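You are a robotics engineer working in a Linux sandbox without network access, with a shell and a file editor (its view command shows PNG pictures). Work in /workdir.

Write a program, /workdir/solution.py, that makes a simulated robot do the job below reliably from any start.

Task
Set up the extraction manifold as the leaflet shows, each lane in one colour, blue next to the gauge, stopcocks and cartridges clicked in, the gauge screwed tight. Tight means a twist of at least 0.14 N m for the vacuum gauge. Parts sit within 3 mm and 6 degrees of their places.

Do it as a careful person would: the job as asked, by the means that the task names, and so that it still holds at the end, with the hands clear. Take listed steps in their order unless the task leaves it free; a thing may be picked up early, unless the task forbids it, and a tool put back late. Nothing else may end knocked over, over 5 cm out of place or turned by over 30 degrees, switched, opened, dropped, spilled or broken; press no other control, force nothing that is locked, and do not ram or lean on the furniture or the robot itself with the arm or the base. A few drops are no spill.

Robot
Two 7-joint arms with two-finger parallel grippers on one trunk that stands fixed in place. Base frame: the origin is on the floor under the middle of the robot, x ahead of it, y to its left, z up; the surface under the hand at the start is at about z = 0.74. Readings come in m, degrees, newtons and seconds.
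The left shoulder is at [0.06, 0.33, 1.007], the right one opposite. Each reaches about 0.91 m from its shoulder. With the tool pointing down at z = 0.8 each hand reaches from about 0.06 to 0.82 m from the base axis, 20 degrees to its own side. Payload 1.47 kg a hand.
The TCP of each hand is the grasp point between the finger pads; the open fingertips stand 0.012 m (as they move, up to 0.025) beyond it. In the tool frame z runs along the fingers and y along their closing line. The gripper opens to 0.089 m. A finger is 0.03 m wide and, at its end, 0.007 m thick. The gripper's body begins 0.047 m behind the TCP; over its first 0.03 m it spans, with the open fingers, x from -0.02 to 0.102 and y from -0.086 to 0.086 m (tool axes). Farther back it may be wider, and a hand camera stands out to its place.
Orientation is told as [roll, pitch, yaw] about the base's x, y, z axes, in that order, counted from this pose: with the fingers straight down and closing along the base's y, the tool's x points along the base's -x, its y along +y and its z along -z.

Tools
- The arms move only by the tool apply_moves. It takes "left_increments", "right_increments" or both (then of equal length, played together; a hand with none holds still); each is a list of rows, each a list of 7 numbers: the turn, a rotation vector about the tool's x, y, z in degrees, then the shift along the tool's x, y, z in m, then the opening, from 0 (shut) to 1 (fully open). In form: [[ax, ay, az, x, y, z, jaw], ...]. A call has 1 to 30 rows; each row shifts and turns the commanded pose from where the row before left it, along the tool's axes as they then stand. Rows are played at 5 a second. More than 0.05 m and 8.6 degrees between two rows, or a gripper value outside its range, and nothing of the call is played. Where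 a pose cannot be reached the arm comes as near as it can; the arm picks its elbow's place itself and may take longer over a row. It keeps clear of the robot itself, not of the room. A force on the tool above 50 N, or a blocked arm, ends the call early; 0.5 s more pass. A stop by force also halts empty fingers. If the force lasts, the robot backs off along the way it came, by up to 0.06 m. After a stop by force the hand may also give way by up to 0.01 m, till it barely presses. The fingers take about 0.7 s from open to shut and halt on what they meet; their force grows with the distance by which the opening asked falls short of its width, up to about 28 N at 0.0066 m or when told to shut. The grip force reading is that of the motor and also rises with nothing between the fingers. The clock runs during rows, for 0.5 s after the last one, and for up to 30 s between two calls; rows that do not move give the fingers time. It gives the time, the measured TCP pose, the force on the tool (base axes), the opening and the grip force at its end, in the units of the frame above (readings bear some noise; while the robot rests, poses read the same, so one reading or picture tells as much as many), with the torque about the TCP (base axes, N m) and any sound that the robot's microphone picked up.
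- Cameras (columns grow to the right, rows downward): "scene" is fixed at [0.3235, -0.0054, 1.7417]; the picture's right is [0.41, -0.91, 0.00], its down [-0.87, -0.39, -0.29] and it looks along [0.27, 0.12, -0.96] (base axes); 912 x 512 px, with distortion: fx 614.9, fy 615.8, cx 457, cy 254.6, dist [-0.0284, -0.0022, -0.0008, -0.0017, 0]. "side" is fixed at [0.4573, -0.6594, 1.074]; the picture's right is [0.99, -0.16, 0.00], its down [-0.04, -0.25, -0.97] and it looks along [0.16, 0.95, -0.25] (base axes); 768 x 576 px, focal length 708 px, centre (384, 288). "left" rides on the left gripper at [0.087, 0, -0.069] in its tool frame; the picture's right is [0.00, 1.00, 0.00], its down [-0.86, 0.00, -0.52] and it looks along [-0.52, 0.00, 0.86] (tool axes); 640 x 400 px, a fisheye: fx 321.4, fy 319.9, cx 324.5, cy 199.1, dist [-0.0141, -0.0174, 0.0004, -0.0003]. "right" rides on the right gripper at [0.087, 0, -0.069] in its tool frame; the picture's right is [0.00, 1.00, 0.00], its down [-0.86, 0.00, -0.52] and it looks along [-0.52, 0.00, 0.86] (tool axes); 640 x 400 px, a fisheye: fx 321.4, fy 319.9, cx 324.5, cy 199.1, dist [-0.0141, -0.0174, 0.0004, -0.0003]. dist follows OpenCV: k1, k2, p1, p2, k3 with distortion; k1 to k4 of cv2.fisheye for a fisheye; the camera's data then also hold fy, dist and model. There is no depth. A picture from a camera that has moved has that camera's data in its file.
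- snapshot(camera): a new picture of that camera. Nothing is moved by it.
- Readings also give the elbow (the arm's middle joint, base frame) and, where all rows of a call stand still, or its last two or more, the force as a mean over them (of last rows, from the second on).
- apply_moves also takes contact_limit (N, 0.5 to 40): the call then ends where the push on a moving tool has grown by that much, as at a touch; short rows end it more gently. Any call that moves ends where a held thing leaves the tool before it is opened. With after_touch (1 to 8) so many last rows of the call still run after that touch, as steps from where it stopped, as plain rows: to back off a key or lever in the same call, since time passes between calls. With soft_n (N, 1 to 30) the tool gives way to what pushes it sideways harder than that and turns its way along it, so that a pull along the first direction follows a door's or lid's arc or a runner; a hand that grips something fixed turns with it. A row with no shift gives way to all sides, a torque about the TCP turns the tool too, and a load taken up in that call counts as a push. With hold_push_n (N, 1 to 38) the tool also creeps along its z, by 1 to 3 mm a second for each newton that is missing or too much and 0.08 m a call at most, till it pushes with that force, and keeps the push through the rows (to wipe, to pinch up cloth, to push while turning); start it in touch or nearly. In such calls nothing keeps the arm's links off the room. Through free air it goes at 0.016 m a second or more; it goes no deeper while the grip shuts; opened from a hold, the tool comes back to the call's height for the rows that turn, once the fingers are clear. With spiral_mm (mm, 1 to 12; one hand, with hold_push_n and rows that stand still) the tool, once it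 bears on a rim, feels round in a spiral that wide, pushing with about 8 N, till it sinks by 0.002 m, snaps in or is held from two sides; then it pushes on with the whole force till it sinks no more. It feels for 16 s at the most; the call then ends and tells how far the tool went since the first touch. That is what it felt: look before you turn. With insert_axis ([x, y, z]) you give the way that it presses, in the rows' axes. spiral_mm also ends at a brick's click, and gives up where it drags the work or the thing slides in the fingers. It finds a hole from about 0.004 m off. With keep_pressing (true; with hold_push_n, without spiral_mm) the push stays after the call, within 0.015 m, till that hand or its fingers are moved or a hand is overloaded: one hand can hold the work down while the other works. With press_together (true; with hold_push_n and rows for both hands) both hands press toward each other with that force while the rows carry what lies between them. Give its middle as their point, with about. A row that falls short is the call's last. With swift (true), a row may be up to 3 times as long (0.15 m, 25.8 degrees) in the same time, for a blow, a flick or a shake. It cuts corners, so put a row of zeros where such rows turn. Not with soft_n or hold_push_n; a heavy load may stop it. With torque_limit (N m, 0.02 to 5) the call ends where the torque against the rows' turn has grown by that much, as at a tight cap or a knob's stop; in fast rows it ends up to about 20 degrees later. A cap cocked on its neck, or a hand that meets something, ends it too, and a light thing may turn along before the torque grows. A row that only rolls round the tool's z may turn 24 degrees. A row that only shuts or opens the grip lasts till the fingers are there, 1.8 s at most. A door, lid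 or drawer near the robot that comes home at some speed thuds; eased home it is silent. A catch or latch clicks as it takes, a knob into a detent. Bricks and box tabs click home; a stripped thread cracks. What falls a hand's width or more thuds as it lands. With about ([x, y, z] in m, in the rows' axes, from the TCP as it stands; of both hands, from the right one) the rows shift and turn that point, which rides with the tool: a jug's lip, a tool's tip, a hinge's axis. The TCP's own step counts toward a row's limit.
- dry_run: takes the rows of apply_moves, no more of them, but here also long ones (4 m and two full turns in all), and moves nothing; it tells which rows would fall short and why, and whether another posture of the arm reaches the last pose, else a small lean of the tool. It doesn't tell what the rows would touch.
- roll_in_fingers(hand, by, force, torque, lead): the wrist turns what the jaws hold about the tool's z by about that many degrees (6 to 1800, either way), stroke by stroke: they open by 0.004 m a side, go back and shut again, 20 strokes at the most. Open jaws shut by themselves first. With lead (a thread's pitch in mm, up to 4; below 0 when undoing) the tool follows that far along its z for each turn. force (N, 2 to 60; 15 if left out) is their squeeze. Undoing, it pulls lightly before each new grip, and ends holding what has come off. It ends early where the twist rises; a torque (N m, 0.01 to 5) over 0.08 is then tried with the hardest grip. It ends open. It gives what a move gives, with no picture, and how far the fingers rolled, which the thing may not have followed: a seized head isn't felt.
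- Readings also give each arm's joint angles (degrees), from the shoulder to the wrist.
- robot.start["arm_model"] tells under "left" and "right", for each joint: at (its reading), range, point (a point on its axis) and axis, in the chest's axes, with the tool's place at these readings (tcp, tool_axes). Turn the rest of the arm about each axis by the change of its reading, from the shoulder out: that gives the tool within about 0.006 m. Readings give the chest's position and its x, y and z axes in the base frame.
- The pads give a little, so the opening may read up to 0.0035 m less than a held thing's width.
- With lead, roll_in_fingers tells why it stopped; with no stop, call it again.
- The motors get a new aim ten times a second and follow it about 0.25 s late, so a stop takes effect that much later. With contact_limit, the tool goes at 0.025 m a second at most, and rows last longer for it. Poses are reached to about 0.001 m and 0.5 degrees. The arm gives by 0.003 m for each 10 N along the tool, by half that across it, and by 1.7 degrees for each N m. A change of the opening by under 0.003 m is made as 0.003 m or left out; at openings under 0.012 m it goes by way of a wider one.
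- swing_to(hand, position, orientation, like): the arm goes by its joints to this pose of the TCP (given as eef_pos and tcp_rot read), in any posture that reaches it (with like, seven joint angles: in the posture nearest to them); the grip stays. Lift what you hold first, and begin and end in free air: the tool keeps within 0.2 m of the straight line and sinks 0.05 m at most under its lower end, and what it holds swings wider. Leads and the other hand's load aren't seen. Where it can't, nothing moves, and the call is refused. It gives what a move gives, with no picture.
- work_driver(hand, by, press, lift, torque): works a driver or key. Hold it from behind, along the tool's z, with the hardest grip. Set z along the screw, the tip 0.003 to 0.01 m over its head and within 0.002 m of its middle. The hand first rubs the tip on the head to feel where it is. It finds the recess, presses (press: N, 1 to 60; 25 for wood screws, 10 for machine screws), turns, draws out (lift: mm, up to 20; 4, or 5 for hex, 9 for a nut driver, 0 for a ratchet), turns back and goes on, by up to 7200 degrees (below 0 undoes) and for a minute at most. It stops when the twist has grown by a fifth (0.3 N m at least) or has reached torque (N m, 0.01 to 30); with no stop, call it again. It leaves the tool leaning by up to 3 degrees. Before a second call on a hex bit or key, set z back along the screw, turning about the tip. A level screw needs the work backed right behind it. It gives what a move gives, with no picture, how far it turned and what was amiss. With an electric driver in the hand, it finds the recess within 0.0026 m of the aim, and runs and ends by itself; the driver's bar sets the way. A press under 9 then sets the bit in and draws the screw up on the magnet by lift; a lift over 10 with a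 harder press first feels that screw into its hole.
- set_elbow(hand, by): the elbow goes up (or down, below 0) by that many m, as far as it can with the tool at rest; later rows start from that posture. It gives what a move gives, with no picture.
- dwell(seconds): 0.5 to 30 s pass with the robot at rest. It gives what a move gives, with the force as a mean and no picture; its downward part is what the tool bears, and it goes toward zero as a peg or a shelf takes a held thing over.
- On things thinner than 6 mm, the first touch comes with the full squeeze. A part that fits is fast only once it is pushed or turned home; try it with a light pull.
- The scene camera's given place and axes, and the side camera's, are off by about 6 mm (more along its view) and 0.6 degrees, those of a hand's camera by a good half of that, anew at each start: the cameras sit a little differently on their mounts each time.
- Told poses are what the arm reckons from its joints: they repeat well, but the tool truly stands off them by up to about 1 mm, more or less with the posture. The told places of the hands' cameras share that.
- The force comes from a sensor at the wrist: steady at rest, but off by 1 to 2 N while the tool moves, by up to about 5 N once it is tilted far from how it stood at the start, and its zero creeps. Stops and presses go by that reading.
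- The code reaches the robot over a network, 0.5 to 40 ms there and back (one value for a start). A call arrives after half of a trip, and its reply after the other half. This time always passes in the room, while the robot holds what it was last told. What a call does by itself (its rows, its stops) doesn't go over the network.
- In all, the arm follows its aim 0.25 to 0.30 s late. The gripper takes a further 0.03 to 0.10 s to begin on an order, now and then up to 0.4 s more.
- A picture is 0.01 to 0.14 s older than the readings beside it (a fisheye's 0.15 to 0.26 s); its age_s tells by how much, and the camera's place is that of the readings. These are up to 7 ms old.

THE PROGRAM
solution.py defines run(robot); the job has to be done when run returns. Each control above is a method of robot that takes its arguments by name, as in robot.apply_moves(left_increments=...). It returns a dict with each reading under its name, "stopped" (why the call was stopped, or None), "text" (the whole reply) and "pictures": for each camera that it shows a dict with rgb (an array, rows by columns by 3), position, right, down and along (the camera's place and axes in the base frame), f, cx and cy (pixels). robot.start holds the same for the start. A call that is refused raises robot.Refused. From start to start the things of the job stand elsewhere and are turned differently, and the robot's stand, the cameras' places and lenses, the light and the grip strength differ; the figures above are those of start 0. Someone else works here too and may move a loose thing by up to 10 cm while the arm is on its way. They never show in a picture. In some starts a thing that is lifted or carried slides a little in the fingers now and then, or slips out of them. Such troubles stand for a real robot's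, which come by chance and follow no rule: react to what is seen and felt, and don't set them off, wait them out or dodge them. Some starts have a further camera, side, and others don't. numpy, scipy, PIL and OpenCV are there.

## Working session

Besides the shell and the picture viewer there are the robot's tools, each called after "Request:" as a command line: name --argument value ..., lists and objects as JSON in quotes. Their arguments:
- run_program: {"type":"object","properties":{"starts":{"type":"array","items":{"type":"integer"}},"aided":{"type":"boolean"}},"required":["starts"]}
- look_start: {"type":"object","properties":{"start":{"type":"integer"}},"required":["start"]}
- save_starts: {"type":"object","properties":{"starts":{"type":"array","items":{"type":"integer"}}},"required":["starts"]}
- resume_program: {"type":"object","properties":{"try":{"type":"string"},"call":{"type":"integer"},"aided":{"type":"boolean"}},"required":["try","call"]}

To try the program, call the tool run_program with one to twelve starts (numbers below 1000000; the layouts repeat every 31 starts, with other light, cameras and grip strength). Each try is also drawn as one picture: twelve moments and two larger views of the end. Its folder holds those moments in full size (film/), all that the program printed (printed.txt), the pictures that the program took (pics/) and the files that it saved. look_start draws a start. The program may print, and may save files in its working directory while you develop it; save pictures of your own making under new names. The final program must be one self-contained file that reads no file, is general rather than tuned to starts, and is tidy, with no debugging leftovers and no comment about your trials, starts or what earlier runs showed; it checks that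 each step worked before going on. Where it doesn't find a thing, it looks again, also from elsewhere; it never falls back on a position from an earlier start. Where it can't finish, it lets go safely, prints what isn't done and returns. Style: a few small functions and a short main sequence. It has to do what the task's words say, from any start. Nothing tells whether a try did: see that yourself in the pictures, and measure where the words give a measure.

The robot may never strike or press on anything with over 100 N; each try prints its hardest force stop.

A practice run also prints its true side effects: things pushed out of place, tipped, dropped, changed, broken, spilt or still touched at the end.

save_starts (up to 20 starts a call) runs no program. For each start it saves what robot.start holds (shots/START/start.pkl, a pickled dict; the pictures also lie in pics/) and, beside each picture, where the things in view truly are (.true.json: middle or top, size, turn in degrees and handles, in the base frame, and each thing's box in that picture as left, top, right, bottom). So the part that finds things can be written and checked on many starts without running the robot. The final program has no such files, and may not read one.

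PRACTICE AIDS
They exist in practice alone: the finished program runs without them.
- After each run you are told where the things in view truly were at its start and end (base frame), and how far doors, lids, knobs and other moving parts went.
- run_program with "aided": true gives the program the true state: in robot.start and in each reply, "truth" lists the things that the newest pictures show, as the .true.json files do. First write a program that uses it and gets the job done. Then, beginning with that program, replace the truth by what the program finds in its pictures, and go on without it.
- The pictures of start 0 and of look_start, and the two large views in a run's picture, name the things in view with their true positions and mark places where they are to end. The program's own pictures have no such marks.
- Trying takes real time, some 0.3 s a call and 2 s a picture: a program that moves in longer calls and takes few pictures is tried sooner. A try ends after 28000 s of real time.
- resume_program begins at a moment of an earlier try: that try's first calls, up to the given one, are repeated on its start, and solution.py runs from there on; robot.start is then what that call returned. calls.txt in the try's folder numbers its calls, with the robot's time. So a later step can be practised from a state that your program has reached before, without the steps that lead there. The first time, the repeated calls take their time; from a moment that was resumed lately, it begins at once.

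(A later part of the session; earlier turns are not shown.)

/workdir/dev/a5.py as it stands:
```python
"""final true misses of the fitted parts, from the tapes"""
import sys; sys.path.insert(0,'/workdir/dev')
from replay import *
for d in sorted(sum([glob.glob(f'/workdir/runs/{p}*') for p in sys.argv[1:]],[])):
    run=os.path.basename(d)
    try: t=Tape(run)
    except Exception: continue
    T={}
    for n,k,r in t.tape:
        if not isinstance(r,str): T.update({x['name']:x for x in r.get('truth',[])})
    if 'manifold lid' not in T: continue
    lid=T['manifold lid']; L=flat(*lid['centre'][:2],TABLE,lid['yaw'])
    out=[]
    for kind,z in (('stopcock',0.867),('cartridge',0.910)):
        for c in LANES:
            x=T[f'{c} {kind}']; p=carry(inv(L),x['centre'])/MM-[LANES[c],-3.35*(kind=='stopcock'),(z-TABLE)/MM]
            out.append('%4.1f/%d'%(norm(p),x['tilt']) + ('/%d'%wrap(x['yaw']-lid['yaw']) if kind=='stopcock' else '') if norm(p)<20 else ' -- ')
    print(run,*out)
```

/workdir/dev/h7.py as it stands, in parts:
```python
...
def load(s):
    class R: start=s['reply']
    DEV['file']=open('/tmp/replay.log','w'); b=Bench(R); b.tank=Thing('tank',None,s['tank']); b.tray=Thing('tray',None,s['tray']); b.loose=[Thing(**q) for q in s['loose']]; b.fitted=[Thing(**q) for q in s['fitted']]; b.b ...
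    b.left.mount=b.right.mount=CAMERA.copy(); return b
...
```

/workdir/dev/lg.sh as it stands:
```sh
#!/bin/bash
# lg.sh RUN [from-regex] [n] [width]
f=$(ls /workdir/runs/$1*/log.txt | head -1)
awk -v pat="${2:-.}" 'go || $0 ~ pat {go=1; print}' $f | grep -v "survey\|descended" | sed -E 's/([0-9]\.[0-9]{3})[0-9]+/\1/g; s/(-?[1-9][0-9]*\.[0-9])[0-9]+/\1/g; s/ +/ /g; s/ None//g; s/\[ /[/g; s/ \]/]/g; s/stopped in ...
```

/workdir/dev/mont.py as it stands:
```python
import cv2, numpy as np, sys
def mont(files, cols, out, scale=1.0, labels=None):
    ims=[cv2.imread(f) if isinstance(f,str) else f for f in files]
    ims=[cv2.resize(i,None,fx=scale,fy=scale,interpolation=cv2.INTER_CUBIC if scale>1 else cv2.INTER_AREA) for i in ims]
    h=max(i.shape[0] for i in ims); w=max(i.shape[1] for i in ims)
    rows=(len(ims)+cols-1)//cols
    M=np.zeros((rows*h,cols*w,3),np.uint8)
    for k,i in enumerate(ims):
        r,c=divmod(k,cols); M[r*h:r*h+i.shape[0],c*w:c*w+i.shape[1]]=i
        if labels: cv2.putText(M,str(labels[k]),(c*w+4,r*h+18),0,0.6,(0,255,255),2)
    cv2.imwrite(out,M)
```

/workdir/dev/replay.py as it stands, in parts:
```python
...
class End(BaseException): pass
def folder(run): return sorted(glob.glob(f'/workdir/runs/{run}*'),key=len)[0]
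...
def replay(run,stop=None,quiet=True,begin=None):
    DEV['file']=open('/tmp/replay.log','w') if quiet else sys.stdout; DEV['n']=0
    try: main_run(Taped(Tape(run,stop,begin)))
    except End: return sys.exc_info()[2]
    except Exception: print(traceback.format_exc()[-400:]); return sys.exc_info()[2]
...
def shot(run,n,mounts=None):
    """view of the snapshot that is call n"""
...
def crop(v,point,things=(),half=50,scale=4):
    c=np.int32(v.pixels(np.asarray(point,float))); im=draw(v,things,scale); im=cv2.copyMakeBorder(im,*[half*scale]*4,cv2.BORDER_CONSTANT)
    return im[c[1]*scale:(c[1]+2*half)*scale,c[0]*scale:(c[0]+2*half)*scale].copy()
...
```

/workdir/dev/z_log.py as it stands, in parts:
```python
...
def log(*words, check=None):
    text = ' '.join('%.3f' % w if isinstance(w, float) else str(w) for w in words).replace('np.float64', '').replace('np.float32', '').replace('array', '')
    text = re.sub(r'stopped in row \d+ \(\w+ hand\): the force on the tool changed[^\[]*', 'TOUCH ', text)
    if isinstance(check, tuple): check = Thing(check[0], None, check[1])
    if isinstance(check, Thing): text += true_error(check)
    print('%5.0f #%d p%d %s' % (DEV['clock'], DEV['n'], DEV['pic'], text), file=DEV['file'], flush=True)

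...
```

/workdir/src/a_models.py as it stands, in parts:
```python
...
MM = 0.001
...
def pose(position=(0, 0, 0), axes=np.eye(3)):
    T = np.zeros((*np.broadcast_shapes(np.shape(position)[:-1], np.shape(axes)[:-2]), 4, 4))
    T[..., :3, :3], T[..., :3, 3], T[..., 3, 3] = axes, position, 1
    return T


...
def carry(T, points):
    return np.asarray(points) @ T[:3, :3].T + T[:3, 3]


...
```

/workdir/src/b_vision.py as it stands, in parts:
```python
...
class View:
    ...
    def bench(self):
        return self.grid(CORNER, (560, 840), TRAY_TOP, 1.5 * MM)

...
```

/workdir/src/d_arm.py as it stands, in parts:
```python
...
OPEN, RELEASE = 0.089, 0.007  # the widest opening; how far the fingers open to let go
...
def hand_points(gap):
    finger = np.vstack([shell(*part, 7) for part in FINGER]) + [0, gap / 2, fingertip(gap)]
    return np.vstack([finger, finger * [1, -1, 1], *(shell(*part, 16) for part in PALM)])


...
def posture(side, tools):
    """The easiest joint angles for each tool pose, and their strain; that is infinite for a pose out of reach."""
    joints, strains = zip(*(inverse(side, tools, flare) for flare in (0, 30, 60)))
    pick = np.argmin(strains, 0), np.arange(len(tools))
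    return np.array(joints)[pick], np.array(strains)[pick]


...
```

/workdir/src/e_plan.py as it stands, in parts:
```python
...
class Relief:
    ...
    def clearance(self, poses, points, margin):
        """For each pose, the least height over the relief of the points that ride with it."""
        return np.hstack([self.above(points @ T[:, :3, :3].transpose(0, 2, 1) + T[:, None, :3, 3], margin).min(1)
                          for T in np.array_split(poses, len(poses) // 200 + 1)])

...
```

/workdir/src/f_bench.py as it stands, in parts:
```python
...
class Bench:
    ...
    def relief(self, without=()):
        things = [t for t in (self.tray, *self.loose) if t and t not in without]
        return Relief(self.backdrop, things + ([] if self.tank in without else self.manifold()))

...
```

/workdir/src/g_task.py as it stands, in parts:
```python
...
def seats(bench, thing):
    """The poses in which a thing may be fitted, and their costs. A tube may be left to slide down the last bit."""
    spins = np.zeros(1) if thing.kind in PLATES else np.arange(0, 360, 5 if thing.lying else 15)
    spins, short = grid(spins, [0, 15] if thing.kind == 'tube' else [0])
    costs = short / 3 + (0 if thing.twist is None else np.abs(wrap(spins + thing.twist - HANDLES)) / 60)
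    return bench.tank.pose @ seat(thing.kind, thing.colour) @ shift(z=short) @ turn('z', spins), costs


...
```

```bash
cd /workdir/dev; cat > /tmp/q1.py <<'EOF'
from replay import *
_sp=seat_pose
def seat_pose(bench,arm):
    poses,costs=seats(bench,arm.load); tools=poses@inv(arm.load.pose); rel=bench.relief()
    print('held',arm.load.pose.round(4),arm.taken.width, 'planned', (inv(arm.taken.tool)@arm.tool)[:3,3]/MM)
    st=posture(arm.side,tools)[1]; gap=round(arm.taken.width+RELEASE,3)
    cl=rel.clearance(tools,hand_points(gap),1.5)
    for k in range(len(tools)):
        if np.isfinite(st[k]): print(k*5,round(st[k],1),round(cl[k]/MM,1),tools[k,2,1].round(3))
    raise End()
import replay as R; R.seat_pose=seat_pose
replay('039_start131',begin=200)
EOF
PYTHONPATH=. timeout 550 python3 /tmp/q1.py
```

```text
Traceback (most recent call last):
  File "/tmp/q1.py", line 1, in <module>
    from replay import *
  File "/workdir/dev/replay.py", line 4, in <module>
    from mont import mont
  File "/workdir/dev/mont.py", line 1, in <module>
    import cv2, numpy as np, sys
ModuleNotFoundError: No module named 'cv2'
```

```bash
cd /workdir/dev; echo $PYTHONPATH; cp /tmp/q1.py q1.py; timeout 550 python3 q1.py
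```

```text
held [[-0.004 -0.001 -1.     0.015]
 [ 0.     1.    -0.001  0.003]
 [ 1.    -0.    -0.004  0.019]
 [ 0.     0.     0.     1.   ]] 0.01977729942402827 planned [  1.689  -0.05  -79.503]
0 2.0 -98.9 -0.001
5 2.6 -99.0 -0.001
35 7.9 -91.0 -0.001
40 6.1 -91.0 -0.001
45 5.6 -91.0 -0.001
50 2.6 -17.2 -0.001
55 2.0 -17.2 -0.001
60 1.3 -17.2 -0.001
65 0.6 -17.2 -0.001
70 0.0 -17.2 -0.001
75 0.0 -17.2 -0.001
80 0.0 -17.2 -0.001
85 0.0 -17.2 -0.001
90 0.0 -17.2 -0.001
95 0.0 0.8 -0.001
100 0.0 0.8 -0.001
105 0.0 0.8 -0.001
110 0.0 0.8 -0.001
115 0.0 -5.9 -0.001
120 0.0 -10.8 -0.001
125 0.0 -11.0 -0.001
130 0.0 -90.9 -0.001
135 0.0 -90.9 -0.001
140 0.0 -90.9 -0.001
145 0.0 -90.9 -0.001
150 0.0 -90.9 -0.001
155 0.0 -118.7 -0.001
160 1.2 -118.9 -0.001
255 1.5 -17.2 -0.001
260 0.2 -17.2 -0.001
265 0.7 -17.2 -0.001
270 1.7 -17.2 -0.001
275 2.6 -17.2 -0.001
280 5.5 -17.2 -0.001
305 2.9 -17.1 -0.001
310 2.1 -90.9 -0.001
315 1.2 -90.9 -0.001
320 0.1 -90.9 -0.001
325 0.0 -90.9 -0.001
330 0.0 -90.9 -0.001
335 0.0 -91.0 -0.001
340 0.0 -98.9 -0.001
345 0.0 -98.9 -0.001
350 0.6 -98.9 -0.001
355 1.3 -98.9 -0.001
```

Request:
run_program --starts '[136,137,138,139,140,141,142,143]' --aided true

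```text
start 136: the program ran to its end; ended at 876 s after 489 calls; force stops 0; side effects: none; picture: runs/040_start136/film.png
truly, at the start (base frame, m): manifold tank middle [0.463, 0.111, 0.795], turned 99.0 degrees; tube rack middle [0.635, 0.106, 0.778], turned 87.0 degrees; manifold lid middle [0.684, 0.274, 0.768], turned -176.0 degrees; red collection tube middle [0.739, -0.222, 0.78], turned 91.0 degrees; yellow collection tube middle [0.647, -0.224, 0.78], turned 91.0 degrees; green collection tube middle [0.785, -0.221, 0.78], turned 91.0 degrees; blue collection tube middle [0.693, -0.223, 0.78], turned 91.0 degrees; red stopcock middle [0.717, -0.252, 0.745], turned -87.0 degrees; red cartridge middle [0.668, -0.272, 0.748], turned 107.0 degrees; yellow stopcock middle [0.78, -0.141, 0.77], turned -89.0 degrees; yellow cartridge middle [0.738, -0.182, 0.781], turned 91.0 degrees; green stopcock middle [0.734, -0.142, 0.77], turned -89.0 degrees; green cartridge middle [0.684, -0.352, 0.748], turned -67.0 degrees; blue stopcock middle [0.642, -0.144, 0.77], turned -89.0 degrees; blue cartridge middle [0.764, -0.335, 0.748], turned -107.0 degrees; vacuum gauge middle [0.596, -0.185, 0.78], turned -89.0 degrees
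truly, at the end (base frame, m): manifold tank middle [0.448, 0.116, 0.795], turned 90.0 degrees; tube rack middle [0.45, 0.093, 0.788], turned 90.0 degrees; manifold lid middle [0.448, 0.094, 0.848], turned 90.0 degrees; red collection tube middle [0.449, 0.02, 0.788], turned 75.0 degrees; yellow collection tube middle [0.45, 0.058, 0.788], turned 16.0 degrees; green collection tube middle [0.45, 0.128, 0.788], turned -164.0 degrees; blue collection tube middle [0.45, 0.166, 0.788], turned 75.0 degrees; red stopcock middle [0.452, 0.02, 0.867], turned 88.0 degrees; red cartridge middle [0.448, 0.021, 0.91], turned -57.0 degrees; yellow stopcock middle [0.452, 0.059, 0.867], turned 89.0 degrees; yellow cartridge middle [0.449, 0.059, 0.91], turned 111.0 degrees; green stopcock middle [0.452, 0.129, 0.867], turned 89.0 degrees; green cartridge middle [0.448, 0.129, 0.91], turned -36.0 degrees; blue stopcock middle [0.452, 0.167, 0.867], turned 89.0 degrees; blue cartridge middle [0.448, 0.167, 0.91], turned 172.0 degrees; vacuum gauge middle [0.448, 0.229, 0.858], turned -63.0 degrees
The manifold is set up.

start 137: the program ran to its end; ended at 1019 s after 582 calls; force stops 0; side effects: none; picture: runs/040_start137/film.png
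truly, at the start (base frame, m): manifold tank middle [0.663, 0.177, 0.795], turned -90.0 degrees; tube rack middle [0.479, 0.17, 0.778], turned -163.0 degrees; manifold lid middle [0.569, 0.425, 0.768], turned 53.0 degrees; red collection tube middle [0.688, -0.085, 0.78], turned 90.0 degrees; yellow collection tube middle [0.596, -0.085, 0.78], turned 90.0 degrees; green collection tube middle [0.734, -0.085, 0.78], turned 90.0 degrees; blue collection tube middle [0.642, -0.085, 0.78], turned 90.0 degrees; red stopcock middle [0.638, -0.005, 0.77], turned -90.0 degrees; red cartridge middle [0.567, -0.157, 0.748], turned -25.0 degrees; yellow stopcock middle [0.729, 0.028, 0.745], turned -73.0 degrees; yellow cartridge middle [0.705, -0.163, 0.748], turned -160.0 degrees; green stopcock middle [0.684, -0.005, 0.77], turned -90.0 degrees; green cartridge middle [0.596, -0.045, 0.781], turned 90.0 degrees; blue stopcock middle [0.627, 0.023, 0.748], turned 89.0 degrees; blue cartridge middle [0.774, -0.115, 0.748], turned 153.0 degrees; vacuum gauge middle [0.546, -0.045, 0.78], turned -90.0 degrees
truly, at the end (base frame, m): manifold tank middle [0.403, 0.005, 0.795], turned -89.0 degrees; tube rack middle [0.402, 0.028, 0.788], turned -89.0 degrees; manifold lid middle [0.403, 0.028, 0.848], turned -89.0 degrees; red collection tube middle [0.401, 0.101, 0.788], turned 71.0 degrees; yellow collection tube middle [0.402, 0.064, 0.788], turned 76.0 degrees; green collection tube middle [0.402, -0.006, 0.788], turned 179.0 degrees; blue collection tube middle [0.403, -0.044, 0.788], turned 30.0 degrees; red stopcock middle [0.398, 0.101, 0.867], turned -88.0 degrees; red cartridge middle [0.402, 0.101, 0.91], turned -156.0 degrees; yellow stopcock middle [0.399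, 0.062, 0.867], turned -88.0 degrees; yellow cartridge middle [0.402, 0.063, 0.91], turned -26.0 degrees; green stopcock middle [0.4, -0.007, 0.867], turned -89.0 degrees; green cartridge middle [0.404, -0.007, 0.91], turned 62.0 degrees; blue stopcock middle [0.401, -0.045, 0.867], turned -88.0 degrees; blue cartridge middle [0.405, -0.046, 0.91], turned -57.0 degrees; vacuum gauge middle [0.406, -0.108, 0.858], turned -66.0 degrees
The manifold is set up.

start 138: the program ran to its end; ended at 787 s after 470 calls; force stops 0; side effects: none; picture: runs/040_start138/film.png
truly, at the start (base frame, m): manifold tank middle [0.702, 0.141, 0.795], turned -109.0 degrees; tube rack middle [0.479, 0.218, 0.778], turned 151.0 degrees; manifold lid middle [0.644, 0.397, 0.768], turned 94.0 degrees; red collection tube middle [0.635, -0.129, 0.78], turned 89.0 degrees; yellow collection tube middle [0.543, -0.128, 0.78], turned 89.0 degrees; green collection tube middle [0.681, -0.13, 0.78], turned 89.0 degrees; blue collection tube middle [0.589, -0.129, 0.78], turned 89.0 degrees; red stopcock middle [0.587, -0.049, 0.77], turned -91.0 degrees; red cartridge middle [0.59, -0.089, 0.781], turned 89.0 degrees; yellow stopcock middle [0.679, -0.05, 0.77], turned -91.0 degrees; yellow cartridge middle [0.636, -0.089, 0.781], turned 89.0 degrees; green stopcock middle [0.633, -0.049, 0.77], turned -91.0 degrees; green cartridge middle [0.569, -0.229, 0.748], turned 167.0 degrees; blue stopcock middle [0.541, -0.048, 0.77], turned -91.0 degrees; blue cartridge middle [0.792, -0.213, 0.748], turned 37.0 degrees; vacuum gauge middle [0.494, -0.087, 0.78], turned -91.0 degrees
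truly, at the end (base frame, m): manifold tank middle [0.413, 0.054, 0.795], turned -109.0 degrees; tube rack middle [0.422, 0.076, 0.788], turned -109.0 degrees; manifold lid middle [0.421, 0.077, 0.848], turned -109.0 degrees; red collection tube middle [0.445, 0.145, 0.788], turned -126.0 degrees; yellow collection tube middle [0.433, 0.109, 0.788], turned 56.0 degrees; green collection tube middle [0.411, 0.042, 0.788], turned 56.0 degrees; blue collection tube middle [0.399, 0.006, 0.788], turned 53.0 degrees; red stopcock middle [0.441, 0.147, 0.867], turned -111.0 degrees; red cartridge middle [0.445, 0.146, 0.91], turned 76.0 degrees; yellow stopcock middle [0.429, 0.111, 0.867], turned -112.0 degrees; yellow cartridge middle [0.433, 0.11, 0.91], turned 92.0 degrees; green stopcock middle [0.407, 0.045, 0.867], turned -112.0 degrees; green cartridge middle [0.41, 0.044, 0.91], turned 141.0 degrees; blue stopcock middle [0.394, 0.009, 0.867], turned -113.0 degrees; blue cartridge middle [0.398, 0.008, 0.91], turned -146.0 degrees; vacuum gauge middle [0.377, -0.053, 0.858], turned -129.0 degrees
Trouble: the blue cartridge slipped out of the fingers.
The manifold is set up.

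start 139: the program ran to its end; ended at 1035 s after 598 calls; force stops 0; side effects: none; picture: runs/040_start139/film.png
truly, at the start (base frame, m): manifold tank middle [0.702, 0.082, 0.795], turned -88.0 degrees; tube rack middle [0.55, 0.126, 0.778], turned 54.0 degrees; manifold lid middle [0.58, 0.327, 0.768], turned 30.0 degrees; red collection tube middle [0.688, -0.185, 0.78], turned 90.0 degrees; yellow collection tube middle [0.596, -0.185, 0.78], turned 90.0 degrees; green collection tube middle [0.734, -0.185, 0.78], turned 90.0 degrees; blue collection tube middle [0.642, -0.185, 0.78], turned 90.0 degrees; red stopcock middle [0.633, -0.071, 0.745], turned -139.0 degrees; red cartridge middle [0.557, -0.227, 0.748], turned -2.0 degrees; yellow stopcock middle [0.738, -0.067, 0.745], turned 89.0 degrees; yellow cartridge middle [0.688, -0.145, 0.781], turned 90.0 degrees; green stopcock middle [0.673, -0.063, 0.745], turned -1.0 degrees; green cartridge middle [0.596, -0.145, 0.781], turned 90.0 degrees; blue stopcock middle [0.592, -0.105, 0.77], turned -90.0 degrees; blue cartridge middle [0.805, -0.202, 0.748], turned -19.0 degrees; vacuum gauge middle [0.546, -0.145, 0.78], turned -90.0 degrees
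truly, at the end (base frame, m): manifold tank middle [0.395, 0.009, 0.795], turned -88.0 degrees; tube rack middle [0.395, 0.033, 0.788], turned -88.0 degrees; manifold lid middle [0.394, 0.032, 0.848], turned -87.0 degrees; red collection tube middle [0.391, 0.106, 0.788], turned 48.0 degrees; yellow collection tube middle [0.393, 0.067, 0.788], turned 78.0 degrees; green collection tube middle [0.396, -0.001, 0.788], turned -132.0 degrees; blue collection tube middle [0.398, -0.04, 0.788], turned -117.0 degrees; red stopcock middle [0.387, 0.105, 0.867], turned -87.0 degrees; red cartridge middle [0.391, 0.105, 0.91], turned -164.0 degrees; yellow stopcock middle [0.389, 0.067, 0.867], turned -86.0 degrees; yellow cartridge middle [0.393, 0.067, 0.91], turned 116.0 degrees; green stopcock middle [0.392, -0.003, 0.867], turned -87.0 degrees; green cartridge middle [0.396, -0.002, 0.91], turned 32.0 degrees; blue stopcock middle [0.393, -0.041, 0.867], turned -86.0 degrees; blue cartridge middle [0.397, -0.041, 0.91], turned 84.0 degrees; vacuum gauge middle [0.399, -0.104, 0.858], turned -109.0 degrees
Trouble: the fingers missed the blue cartridge.
The manifold is set up.

start 140: the program ran to its end; ended at 1128 s after 644 calls; force stops 0; side effects: none; picture: runs/040_start140/film.png
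truly, at the start (base frame, m): manifold tank middle [0.705, 0.087, 0.795], turned -110.0 degrees; tube rack middle [0.464, 0.113, 0.778], turned 163.0 degrees; manifold lid middle [0.576, 0.299, 0.768], turned -7.0 degrees; red collection tube middle [0.707, -0.18, 0.78], turned 86.0 degrees; yellow collection tube middle [0.615, -0.173, 0.78], turned 86.0 degrees; green collection tube middle [0.753, -0.183, 0.78], turned 86.0 degrees; blue collection tube middle [0.661, -0.177, 0.78], turned 86.0 degrees; red stopcock middle [0.663, -0.096, 0.77], turned -94.0 degrees; red cartridge middle [0.664, -0.137, 0.781], turned 86.0 degrees; yellow stopcock middle [0.804, -0.115, 0.745], turned -170.0 degrees; yellow cartridge middle [0.717, -0.248, 0.748], turned -55.0 degrees; green stopcock middle [0.709, -0.1, 0.77], turned -94.0 degrees; green cartridge middle [0.618, -0.133, 0.781], turned 86.0 degrees; blue stopcock middle [0.617, -0.093, 0.77], turned -94.0 degrees; blue cartridge middle [0.756, -0.143, 0.781], turned 86.0 degrees; vacuum gauge middle [0.568, -0.13, 0.78], turned -94.0 degrees
truly, at the end (base frame, m): manifold tank middle [0.471, -0.046, 0.795], turned -110.0 degrees; tube rack middle [0.48, -0.024, 0.788], turned -110.0 degrees; manifold lid middle [0.479, -0.024, 0.848], turned -110.0 degrees; red collection tube middle [0.504, 0.045, 0.788], turned -143.0 degrees; yellow collection tube middle [0.492, 0.008, 0.788], turned 52.0 degrees; green collection tube middle [0.468, -0.058, 0.788], turned 94.0 degrees; blue collection tube middle [0.456, -0.093, 0.788], turned 49.0 degrees; red stopcock middle [0.5, 0.046, 0.867], turned -108.0 degrees; red cartridge middle [0.504, 0.045, 0.91], turned 68.0 degrees; yellow stopcock middle [0.487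, 0.01, 0.867], turned -108.0 degrees; yellow cartridge middle [0.49, 0.009, 0.91], turned -39.0 degrees; green stopcock middle [0.463, -0.056, 0.867], turned -109.0 degrees; green cartridge middle [0.467, -0.057, 0.91], turned -22.0 degrees; blue stopcock middle [0.45, -0.091, 0.867], turned -107.0 degrees; blue cartridge middle [0.454, -0.093, 0.91], turned 157.0 degrees; vacuum gauge middle [0.432, -0.153, 0.858], turned -121.0 degrees
Trouble: the blue cartridge does not hold fast.
Trouble: the fingers met something on their way to the blue cartridge.
Trouble: the blue cartridge does not hold fast.
The manifold is set up.

start 141: the program ran to its end; ended at 902 s after 515 calls; force stops 0; side effects: none; picture: runs/040_start141/film.png
truly, at the start (base frame, m): manifold tank middle [0.63, 0.149, 0.795], turned 102.0 degrees; tube rack middle [0.416, 0.143, 0.778], turned -104.0 degrees; manifold lid middle [0.602, 0.393, 0.768], turned 176.0 degrees; red collection tube middle [0.698, -0.191, 0.78], turned 83.0 degrees; yellow collection tube middle [0.606, -0.179, 0.78], turned 83.0 degrees; green collection tube middle [0.743, -0.197, 0.78], turned 83.0 degrees; blue collection tube middle [0.652, -0.185, 0.78], turned 83.0 degrees; red stopcock middle [0.642, -0.068, 0.745], turned -173.0 degrees; red cartridge middle [0.657, -0.145, 0.781], turned 83.0 degrees; yellow stopcock middle [0.781, -0.009, 0.745], turned -143.0 degrees; yellow cartridge middle [0.703, -0.151, 0.781], turned 83.0 degrees; green stopcock middle [0.717, -0.004, 0.745], turned 15.0 degrees; green cartridge middle [0.611, -0.14, 0.781], turned 83.0 degrees; blue stopcock middle [0.613, -0.099, 0.77], turned -97.0 degrees; blue cartridge middle [0.748, -0.157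, 0.781], turned 83.0 degrees; vacuum gauge middle [0.562, -0.133, 0.78], turned -97.0 degrees
truly, at the end (base frame, m): manifold tank middle [0.374, 0.015, 0.795], turned 103.0 degrees; tube rack middle [0.379, -0.006, 0.788], turned 103.0 degrees; manifold lid middle [0.379, -0.009, 0.848], turned 103.0 degrees; red collection tube middle [0.394, -0.077, 0.788], turned 81.0 degrees; yellow collection tube middle [0.386, -0.04, 0.788], turned 81.0 degrees; green collection tube middle [0.371, 0.028, 0.788], turned 81.0 degrees; blue collection tube middle [0.363, 0.065, 0.788], turned 81.0 degrees; red stopcock middle [0.399, -0.079, 0.867], turned 104.0 degrees; red cartridge middle [0.396, -0.079, 0.91], turned 78.0 degrees; yellow stopcock middle [0.391, -0.042, 0.867], turned 103.0 degrees; yellow cartridge middle [0.388, -0.042, 0.91], turned 113.0 degrees; green stopcock middle [0.375, 0.026, 0.867], turned 103.0 degrees; green cartridge middle [0.372, 0.026, 0.911], turned -161.0 degrees; blue stopcock middle [0.367, 0.064, 0.867], turned 102.0 degrees; blue cartridge middle [0.364, 0.063, 0.91], turned 95.0 degrees; vacuum gauge middle [0.349, 0.125, 0.858], turned -76.0 degrees
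The manifold is set up.

start 142: the program ran to its end; ended at 1034 s after 583 calls; force stops 0; side effects: none; picture: runs/040_start142/film.png
truly, at the start (base frame, m): manifold tank middle [0.698, 0.166, 0.795], turned -97.0 degrees; tube rack middle [0.45, 0.158, 0.778], turned 42.0 degrees; manifold lid middle [0.593, 0.411, 0.768], turned -40.0 degrees; red collection tube middle [0.661, -0.113, 0.78], turned 92.0 degrees; yellow collection tube middle [0.569, -0.117, 0.78], turned 92.0 degrees; green collection tube middle [0.707, -0.112, 0.78], turned 92.0 degrees; blue collection tube middle [0.615, -0.115, 0.78], turned 92.0 degrees; red stopcock middle [0.59, -0.22, 0.745], turned -109.0 degrees; red cartridge middle [0.614, -0.075, 0.781], turned 92.0 degrees; yellow stopcock middle [0.73, 0.003, 0.745], turned -23.0 degrees; yellow cartridge middle [0.728, -0.202, 0.748], turned 152.0 degrees; green stopcock middle [0.655, -0.034, 0.77], turned -88.0 degrees; green cartridge middle [0.531, -0.219, 0.748], turned -17.0 degrees; blue stopcock middle [0.554, 0.013, 0.745], turned -49.0 degrees; blue cartridge middle [0.738, -0.052, 0.748], turned 96.0 degrees; vacuum gauge middle [0.518, -0.078, 0.78], turned -88.0 degrees
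truly, at the end (base frame, m): manifold tank middle [0.402, 0.033, 0.795], turned -96.0 degrees; tube rack middle [0.406, 0.056, 0.788], turned -96.0 degrees; manifold lid middle [0.405, 0.056, 0.848], turned -96.0 degrees; red collection tube middle [0.414, 0.128, 0.788], turned 57.0 degrees; yellow collection tube middle [0.41, 0.091, 0.788], turned 27.0 degrees; green collection tube middle [0.402, 0.021, 0.788], turned 72.0 degrees; blue collection tube middle [0.398, -0.017, 0.788], turned 68.0 degrees; red stopcock middle [0.409, 0.129, 0.867], turned -95.0 degrees; red cartridge middle [0.414, 0.129, 0.91], turned 49.0 degrees; yellow stopcock middle [0.405, 0.091, 0.867], turned -95.0 degrees; yellow cartridge middle [0.409, 0.091, 0.91], turned -179.0 degrees; green stopcock middle [0.398, 0.021, 0.867], turned -96.0 degrees; green cartridge middle [0.401, 0.021, 0.91], turned 170.0 degrees; blue stopcock middle [0.394, -0.017, 0.867], turned -95.0 degrees; blue cartridge middle [0.397, -0.017, 0.91], turned 147.0 degrees; vacuum gauge middle [0.39, -0.08, 0.858], turned -115.0 degrees
The manifold is set up.

start 143: the program ran to its end; ended at 1031 s after 588 calls; force stops 0; side effects: none; picture: runs/040_start143/film.png
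truly, at the start (base frame, m): manifold tank middle [0.713, 0.206, 0.795], turned -102.0 degrees; tube rack middle [0.482, 0.233, 0.778], turned 87.0 degrees; manifold lid middle [0.696, 0.46, 0.768], turned -50.0 degrees; red collection tube middle [0.653, -0.109, 0.78], turned 92.0 degrees; yellow collection tube middle [0.561, -0.112, 0.78], turned 92.0 degrees; green collection tube middle [0.699, -0.107, 0.78], turned 92.0 degrees; blue collection tube middle [0.607, -0.111, 0.78], turned 92.0 degrees; red stopcock middle [0.611, -0.143, 0.745], turned 53.0 degrees; red cartridge middle [0.606, -0.071, 0.781], turned 92.0 degrees; yellow stopcock middle [0.793, 0.031, 0.745], turned 113.0 degrees; yellow cartridge middle [0.665, -0.157, 0.748], turned -36.0 degrees; green stopcock middle [0.646, -0.029, 0.77], turned -88.0 degrees; green cartridge middle [0.56, -0.072, 0.781], turned 92.0 degrees; blue stopcock middle [0.554, -0.033, 0.77], turned -88.0 degrees; blue cartridge middle [0.822, -0.041, 0.748], turned 55.0 degrees; vacuum gauge middle [0.51, -0.074, 0.78], turned -88.0 degrees
truly, at the end (base frame, m): manifold tank middle [0.414, 0.075, 0.795], turned -102.0 degrees; tube rack middle [0.417, 0.097, 0.788], turned -102.0 degrees; manifold lid middle [0.42, 0.098, 0.848], turned -102.0 degrees; red collection tube middle [0.431, 0.168, 0.788], turned 7.0 degrees; yellow collection tube middle [0.425, 0.131, 0.788], turned 66.0 degrees; green collection tube middle [0.41, 0.062, 0.788], turned 21.0 degrees; blue collection tube middle [0.403, 0.025, 0.788], turned 65.0 degrees; red stopcock middle [0.431, 0.17, 0.867], turned -100.0 degrees; red cartridge middle [0.435, 0.17, 0.91], turned 85.0 degrees; yellow stopcock middle [0.423, 0.133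, 0.867], turned -100.0 degrees; yellow cartridge middle [0.427, 0.133, 0.91], turned -33.0 degrees; green stopcock middle [0.409, 0.065, 0.867], turned -100.0 degrees; green cartridge middle [0.413, 0.064, 0.91], turned 40.0 degrees; blue stopcock middle [0.401, 0.027, 0.867], turned -100.0 degrees; blue cartridge middle [0.405, 0.027, 0.91], turned -169.0 degrees; vacuum gauge middle [0.391, -0.036, 0.858], turned -55.0 degrees
Trouble: the gauge slipped out of the fingers.
The manifold is set up.
```

```bash
cd /workdir/dev; python3 a5.py 040; cd ..; dev/lg.sh 040_start140 "===== the blue cartridge" 70 200
```

```text
040_start136  0.7/0/-1  0.7/0/-1  0.7/0/-1  1.2/0/-2  0.0/0  0.0/0  1.0/1  0.0/0
040_start137  0.1/0/1  0.3/0/0  0.9/0/1  0.4/0/1  1.2/0  0.4/1  0.4/0  0.3/0
040_start138  0.1/0/-4  0.6/0/-3  0.3/0/-3  0.6/0/-2  0.8/0  0.4/0  0.6/1  0.2/1
040_start139  1.5/0/1  0.5/0/0  0.3/0/1  0.3/0/0  0.8/0  1.0/1  0.8/1  0.8/0
040_start140  1.0/0/3  0.9/0/1  0.8/0/2  0.9/0/2  0.4/0  0.1/1  1.0/0  0.4/1
040_start141  1.6/0/-1  0.6/0/0  0.9/0/0  0.5/0/1  1.7/1  1.6/2  1.6/2  1.3/2
040_start142  0.8/0/1  0.5/0/0  0.4/0/1  0.3/0/1  0.5/0  0.4/0  0.4/0  1.4/1
040_start143  0.6/0/2  0.7/0/2  1.0/0/2  0.9/0/2  0.4/0  0.4/1  0.8/0  0.6/1
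 755 #405 p62 ===== blue cartridge
 758 #408 p63 hover blue cartridge 1.4 False ((0.933), ([-0.232, -0.216, 0.]),) [err [0.7 0.3 0.]]
 758 #408 p63 plan right 1.3 direct 0.031 [-0.9 0.5 -0.2] [0.2 -0.1 -1.]
 764 #411 p63 gripped blue cartridge 0.018 0.019 0.031
 766 #412 p63 lifted 0.018 [err [1. 1. 0.] tilt 1]
 770 #415 p64 measure cartridge 4 4 4 [-0.195 0.32 -0.733] [err [-0.7 -0. -0.7] yaw 0.2]
 776 #419 p64 lower [-0.026 0.21 5.3] TOUCH [-0.4 0.7 -0.2] [err [0.8 1.3 -0.2] tilt 2]
 777 #420 p64 lower [0.674 0.41 4.9] TOUCH [-0.7 0.7 0.1] [err [2.3 1.2 -0.6] tilt 4]
 777 #420 p64 lower [0.674 0.41 4.9] TOUCH [-0.7 0.7 0.1] [err [2.3 1.2 -0.6] tilt 4]
 780 #421 p64 press [0.452 -0.088 0.963] [-2. -0.9 17.6] 
 784 #422 p64 press [0.453 -0.088 0.956] [-5. -4.9 32.6] 
 784 #422 p64 TROUBLE blue cartridge does not hold fast 
 784 #422 p64 ===== blue cartridge
 795 #427 p64 put down [-0.406 -0.204 1.1] [err [2.7 1.3 -9.3] tilt 4]
 810 #436 p66 inspect blue cartridge 0.108 0.018 0.575 0.049 [7.3 -1.9 0.] [err [-321. 46.6 150.5] tilt 111]
 812 #439 p67 inspect blue stopcock 0.926 0.012 0.968 0.010 [-0.778 0.301 0.] [err [-1.3 1. 0.] yaw -2.3]
 822 #445 p69 search [0.792 -0.138 0.749] blue cartridge 0.54 [err [1.9 -5.2 -12.5] tilt 111]
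 825 #448 p70 search [0.65 -0.22 0.762] blue cartridge 0.54 [err [1.9 -5.2 -12.5] tilt 111]
 828 #451 p71 search [0.65 -0.08 0.762] blue cartridge 0.54 [err [1.9 -5.2 -12.5] tilt 111]
 831 #454 p72 search [0.51 -0.22 0.762] blue cartridge 0.54 [err [1.9 -5.2 -12.5] tilt 111]
 834 #457 p73 search [0.51 -0.08 0.762] blue cartridge 0.54 [err [1.9 -5.2 -12.5] tilt 111]
 837 #460 p74 search [0.79 -0.22 0.762] blue cartridge 0.83 [err [-1.7 4.7 -12.5] tilt 111]
 840 #463 p75 hover blue cartridge 6.0 False ((0.860), ([-0.065, -3.0, 0.]),) [err [-1.2 -0.1 -12.5] tilt 111]
 840 #463 p75 plan right 5.9 direct 0.031 [0.9 0.4 0.3] [0.3 0.1 -0.9]
 846 #465 p75 TROUBLE fingers met something on their way to blue cartridge 
 846 #465 p75 ===== blue cartridge
 858 #473 p77 inspect blue cartridge 0.116 0.020 0.535 0.046 [7.2 -1.4 0.] [err [-320.8 46.9 150.5] tilt 110]
 860 #476 p78 inspect blue stopcock 0.979 0.013 1.0 0.011 [-1.0 0.239 0.] [err [-1.3 0.7 0.] yaw -1.9]
 860 #476 p78 awkward blue cartridge 33.7 [err [-0.3 -3.4 -12.5] tilt 110]
 867 #480 p79 make room blue cartridge 83.4 81.2 (([-0.014, 0.015, 0.]),) 2 [err [-2.1 1.2 -12.5] tilt 110]
 874 #482 p79 on tray [-0.094 0.453 -0.4] [-0.014 0.015 0.] [-0.04 0.04 0.047]
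 875 #483 p79 text: []
 877 #484 p79 text: []
 892 #494 p82 tray drawn [-0.023 -0.001 0.] -3.1
 892 #494 p82 make room blue cartridge 25.3 25.3 1 [err [3.6 0.5 -11.5] tilt 110]
 897 #497 p83 hover blue cartridge 25.3 False ((0.476), ([10.4, 3.5, 0.]),) [err [14. 4.6 -11.5] tilt 110]
 897 #497 p83 plan right 8.3 direct 0.031 [-0.9 -0.2 -0.3] [0.3 0.1 -1.]
 905 #500 p83 gripped blue cartridge 0.018 0.019 0.031
 907 #501 p83 lifted 0.018 [err [13.9 4.5 -12.3] tilt 110]
 915 #507 p84 measure cartridge 4 4 4 [0.148 0.42 -1.1] [err [0.1 -0.9 -1.2] yaw 0.3]
 928 #513 p84 lower [0.647 -0.228 -5.3] [-0.5 0. -1.4] [err [13.2 -4.3 13.3] tilt 24]
 931 #514 p84 press [0.436 -0.086 0.894] [-1. 0.2 -0.9] 
 935 #515 p84 press [0.438 -0.087 0.878] [-1.5 -0.7 3.3] 
 935 #515 p84 TROUBLE blue cartridge does not hold fast 
 935 #515 p84 ===== green cartridge
 947 #521 p84 put down [0.696 -0.418 1.2] [err [3.7 -3.1 -27.6] tilt 138]
 961 #530 p86 hover green cartridge 1.2 False ((0.796), ([0.776, -1.0, 0.]),) [err [0.2 -0.4 0.]]
 961 #530 p86 plan right 0.183 direct 0.031 [0.9 0.5 -0.] [-0. -0. -1.]
 967 #533 p86 gripped green cartridge 0.018 0.019 0.031
 969 #534 p86 lifted 0.018 [err [-0.4 -0.1 -0.6]]
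 974 #539 p87 measure cartridge 3 3 3 [0.253 0.764 -0.691] [err [0.5 -1.1 -0.7] yaw 0.5]
 980 #543 p87 lower [-0.107 0.359 4.8] TOUCH [-0.7 0.4 0.5] [err [-0.2 -0.1 -0.7]]
 982 #544 p87 lower [1.7 0.059 2.3] TOUCH [-0.5 0.3 0.3] [err [1.9 0.6 -0.2] tilt 2]
 986 #545 p87 press [0.471 -0.056 0.953] [-0.9 -0.1 9.5] heard: snap
 992 #550 p88 inspect green cartridge 0.411 0.070 0.139 0.012 [1.4 -0.006 0.] [err [1.3 -0.5 1.5] tilt 2]
 992 #550 p88 FITTED green cartridge [err [1.3 -0.5 1.5] tilt 2]
 992 #550 p88 ===== yellow cartridge
 996 #553 p89 hover yellow cartridge 0.895 False ((0.798), ([2.2, -2.6, 0.]),) [err [0.5 -1.3 0.5] tilt 88]
 996 #553 p89 plan right 0.452 direct 0.031 [0.6 -0.8 -0.] [-0. 0. -1.]
 1003 #556 p89 gripped yellow cartridge 0.015 0.019 0.031
 1005 #557 p89 lifted 0.015 [err [0.3 -0.7 0.1] tilt 88]
 1011 #562 p90 measure cartridge 2 2 2 [1.0 -2.3 -0.072] [err [-0.7 -1.3 -0.1] yaw 0.3]
 1020 #568 p90 lower [0.305 0.062 4.0] TOUCH [-1.6 0.7 -0.2] [err [0.6 0.3 -1.4]]
 1021 #569 p90 lower [0.305 -0.338 1.4] TOUCH [-1.5 0.8 -0.8] [err [0.6 -0.1 -1.]]
 1025 #570 p90 press [0.503 -0.002 0.912] [-2.8 -2.9 13.5] heard: snap
 1033 #577 p91 inspect yellow cartridge 0.756 0.128 0.454 0.039 [0.053 0.09 0.] [err [0.3 0.3 1.5]]
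 1033 #577 p91 FITTED yellow cartridge [err [0.3 0.3 1.5]]
 1033 #577 p91 ===== red cartridge
 1035 #580 p92 hover red cartridge 0.563 False ((0.847), ([-0.197, 0.621, 0.]),) [err [-0.2 0.6 0.]]
 1035 #580 p92 plan right 0.303 direct 0.031 [0.5 -0.9 -0.] [-0. 0. -1.]
```

```bash
cd /workdir; dev/lg.sh 040_start138 . 3000 170 | grep -E "gripped look|trimmed|handle |FITTED.*stopcock|calibrate" ; cat dev/a5.py; ls dev
```

```text
 26 #15 p4 calibrate left 12 12 [1.0 -0.081 -0.728] [0.062 0.014 -0.021] [err [0.1 -0.8 -0.] yaw 0.2]
 26 #15 p4 calibrate left 12 12 [1.1 0.047 -0.732] [0.096 -0.008 -0.034] [err [0.1 -0.8 -0.] yaw 0.2]
 112 #66 p13 calibrate right 12 12 [0.816 2.3 -0.924] [-0.147 0.127 0.054] [err [0.5 0.3 -0.] yaw -0.5]
 112 #66 p13 calibrate right 12 12 [0.646 2.3 -0.928] [-0.151 0.167 0.087] [err [0.5 0.3 -0.] yaw -0.5]
 447 #228 p36 handle 284.7 281.3 284.5 [err [-0.7 -0.5 -1.] yaw -1.3]
 454 #235 p37 gripped look 0.719 -3.5 3.7
 455 #236 p37 trimmed -0.102 [err [-0.5 0.2 -1.] yaw 3.3 tilt 2]
 464 #242 p38 FITTED green stopcock [err [-0.9 -0. 0.] yaw 3.3]
 487 #261 p41 handle 284.7 280.2 284.7 [err [-0.2 -0.5 -1.] yaw -1.3]
 494 #268 p42 gripped look 0.923 -3.6 3.5
 495 #269 p42 trimmed 0.008 [err [-0.1 0.1 -1.] yaw 3.4 tilt 1]
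 508 #276 p43 FITTED yellow stopcock [err [-1.3 -0.4 0.] yaw 3.4]
 532 #296 p46 handle 268.5 268.3 268.3 [err [0.1 0.1 -1.] yaw -0.2]
 539 #303 p47 gripped look 0.672 -4.0 4.1
 540 #304 p47 trimmed -0.199 [err [0.1 0. -1.] yaw 3.4 tilt 3]
 548 #310 p48 FITTED blue stopcock [err [-0.3 -0.5 0.] yaw 4.4]
 576 #329 p51 handle 268.4 263.9 268.3 [err [-0.4 -0.3 -1.] yaw -1.7]
 583 #336 p52 gripped look 0.756 -3.6 3.4
 584 #337 p52 trimmed 0.123 [err [-0.6 -0.7 -1.] yaw 2.4]
 597 #344 p53 FITTED red stopcock [err [-0.4 -0.8 0.] yaw 2.4]
"""final true misses of the fitted parts, from the tapes"""
import sys; sys.path.insert(0,'/workdir/dev')
from replay import *
for d in sorted(sum([glob.glob(f'/workdir/runs/{p}*') for p in sys.argv[1:]],[])):
    run=os.path.basename(d)
    try: t=Tape(run)
    except Exception: continue
    T={}
    for n,k,r in t.tape:
        if not isinstance(r,str): T.update({x['name']:x for x in r.get('truth',[])})
    if 'manifold lid' not in T: continue
    lid=T['manifold lid']; L=flat(*lid['centre'][:2],TABLE,lid['yaw'])
    out=[]
    for kind,z in (('stopcock',0.867),('cartridge',0.910)):
        for c in LANES:
            x=T[f'{c} {kind}']; p=carry(inv(L),x['centre'])/MM-[LANES[c],-3.35*(kind=='stopcock'),(z-TABLE)/MM]
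            out.append('%4.1f/%d'%(norm(p),x['tilt']) + ('/%d'%wrap(x['yaw']-lid['yaw']) if kind=='stopcock' else '') if norm(p)<20 else ' -- ')
    print(run,*out)
a1.py
a10.py
a11.py
a12.py
a2.py
a3.py
a4.py
a5.py
a6.py
a7.py
a8.py
a9.py
base0.py
base1.py
build.py
cal0.py
cal_left0.npy
cal_right0.npy
calhover.pkl
colstat.py
curves.pkl
e1.py
e2.py
e3.py
e4.py
e5.py
e6.py
e7.py
e8.py
ed.py
eq.py
fake.py
g1.py
g2.py
g3.py
g4.py
geo.py
gripped.pkl
h1.py
h10.py
h11.py
h12.py
h13.py
h14.py
h2.py
h3.py
h4.py
h5.py
h6.py
h7.py
h8.py
h9.py
handles.pkl
hard.pkl
i1.py
i2.py
i3.py
i4.py
ik2.py
ik3.py
inspects.pkl
intray.pkl
intray2.pkl
k1.py
kin.py
lg.sh
lying.pkl
m1.py
m2.py
m3.py
m4.py
meas.py
meas2.py
meas3.py
measures.pkl
mont.py
mounts008.pkl
mounts2.pkl
onlid.pkl
onlid2.pkl
pics.py
q1.py
r1.py
r2.py
r3.py
replay.py
rt.py
s1.py
s2.py
s3.py
show.py
state012.py
state_104.pkl
state_114.pkl
state_123.pkl
state_135.pkl
state_144.pkl
state_156.pkl
state_166.pkl
state_17.pkl
state_181.pkl
state_187.pkl
state_204.pkl
state_208.pkl
state_21.pkl
state_230.pkl
state_231.pkl
state_265.pkl
state_29.pkl
state_299.pkl
state_37.pkl
state_53.pkl
state_59.pkl
state_72.pkl
state_74.pkl
state_92.pkl
swings.pkl
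t1.py
t2.py
t3.py
tab.py
tp.py
u1.py
u10.py
u11.py
u12.py
u13.py
u14.py
u15.py
u16.py
u2.py
u3.py
u4.py
u5.py
u6.py
u7.py
u8.py
u9.py
v1.py
v10.py
v11.py
v12.py
v13.py
v2.py
v3.py
v4.py
v5.py
v6.py
v7.py
v8.py
v9.py
vt.py
w1.py
w10.py
w11.py
w12.py
w13.py
w2.py
w3.py
w4.py
w5.py
w6.py
w7.py
w8.py
w9.py
x_drop.py
x_gauge.py
x_nudge.py
x_tray.py
y1.py
y10.py
y11.py
y12.py
y13.py
y14.py
y2.py
y3.py
y4.py
y5.py
y6.py
y7.py
y8.py
y9.py
z_log.py
```

```bash
cd /workdir/dev; cat > q2.py <<'EOF'
from replay import *
ims=[]
for run,n in (('040_start138',235),('040_start138',268),('040_start138',303),('040_start143',None),('040_start140',None),('040_start137',None)):
    if n is None:
        n=[int(l.split('#')[1].split()[0]) for l in open(folder(run)+'/log.txt') if 'gripped look' in l][0]
    v=shot(run,n); ims.append(crop(v,carry(v.tool,[0.005,0,0.012]),[],70,4))
cv2.imwrite('/workdir/view/a.png',np.vstack([np.hstack(ims[:3]),np.hstack(ims[3:])]))
EOF
ls ../runs/040_start138 | grep -v state; python3 q2.py; cat h14.py | head -40
```

```text
calls.txt
film
film.png
log.txt
pics
printed.txt
resumed.pkl
solution.py
tape.pkl
from replay import *
data=[x for x in pickle.load(open('gripped.pkl','rb')) if x['skew']!=180]
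out=[]
for x in data:
    v=View(x['pic'],x['camera']); VIEWS.clear(); tool=x['tool']; t=x['truth'][x['colour']+' stopcock']
    T=flat(*tool[:2,3],TABLE+(KINDS['stopcock'].seat+1)*MM,bearing(tool[:3,0]))
    m=match(v,[('light',carry(T,HANDLE[1][1]))],np.eye(4),5*MM,0.2*MM); l=m.pose[:3,3]@T[:3,1]
    tips=moved(tool@shift(z=fingertip(0.013)/MM),[box('dark',(-15,15),(s*6.5,s*13.5),(-12,0)) for s in (-1,1)])
    f=match(v,tips,np.eye(4),1.5*MM,0.2*MM); fy=f.pose[:3,3]@T[:3,1]
    true=wrap(t['yaw']-90-bearing(tool[:3,0]))
    out.append((int(x['run'][-3:]),np.degrees(np.arcsin(l/0.012))-true,np.degrees(np.arcsin((l-fy)/0.012))-true,fy/MM,f.score,f.pose[:3,3]@T[:3,0]/MM))
R=np.array(out)
for r in np.unique(R[:,0]): print(r,R[R[:,0]==r][:,1:].mean(0).round(2),R[R[:,0]==r][:,1:].std(0).round(2))
print(R[:,1:].mean(0),R[:,1:].std(0))
cv2.imwrite('/workdir/view/a.png',crop(v,t['centre'],[tips],90,4))
```

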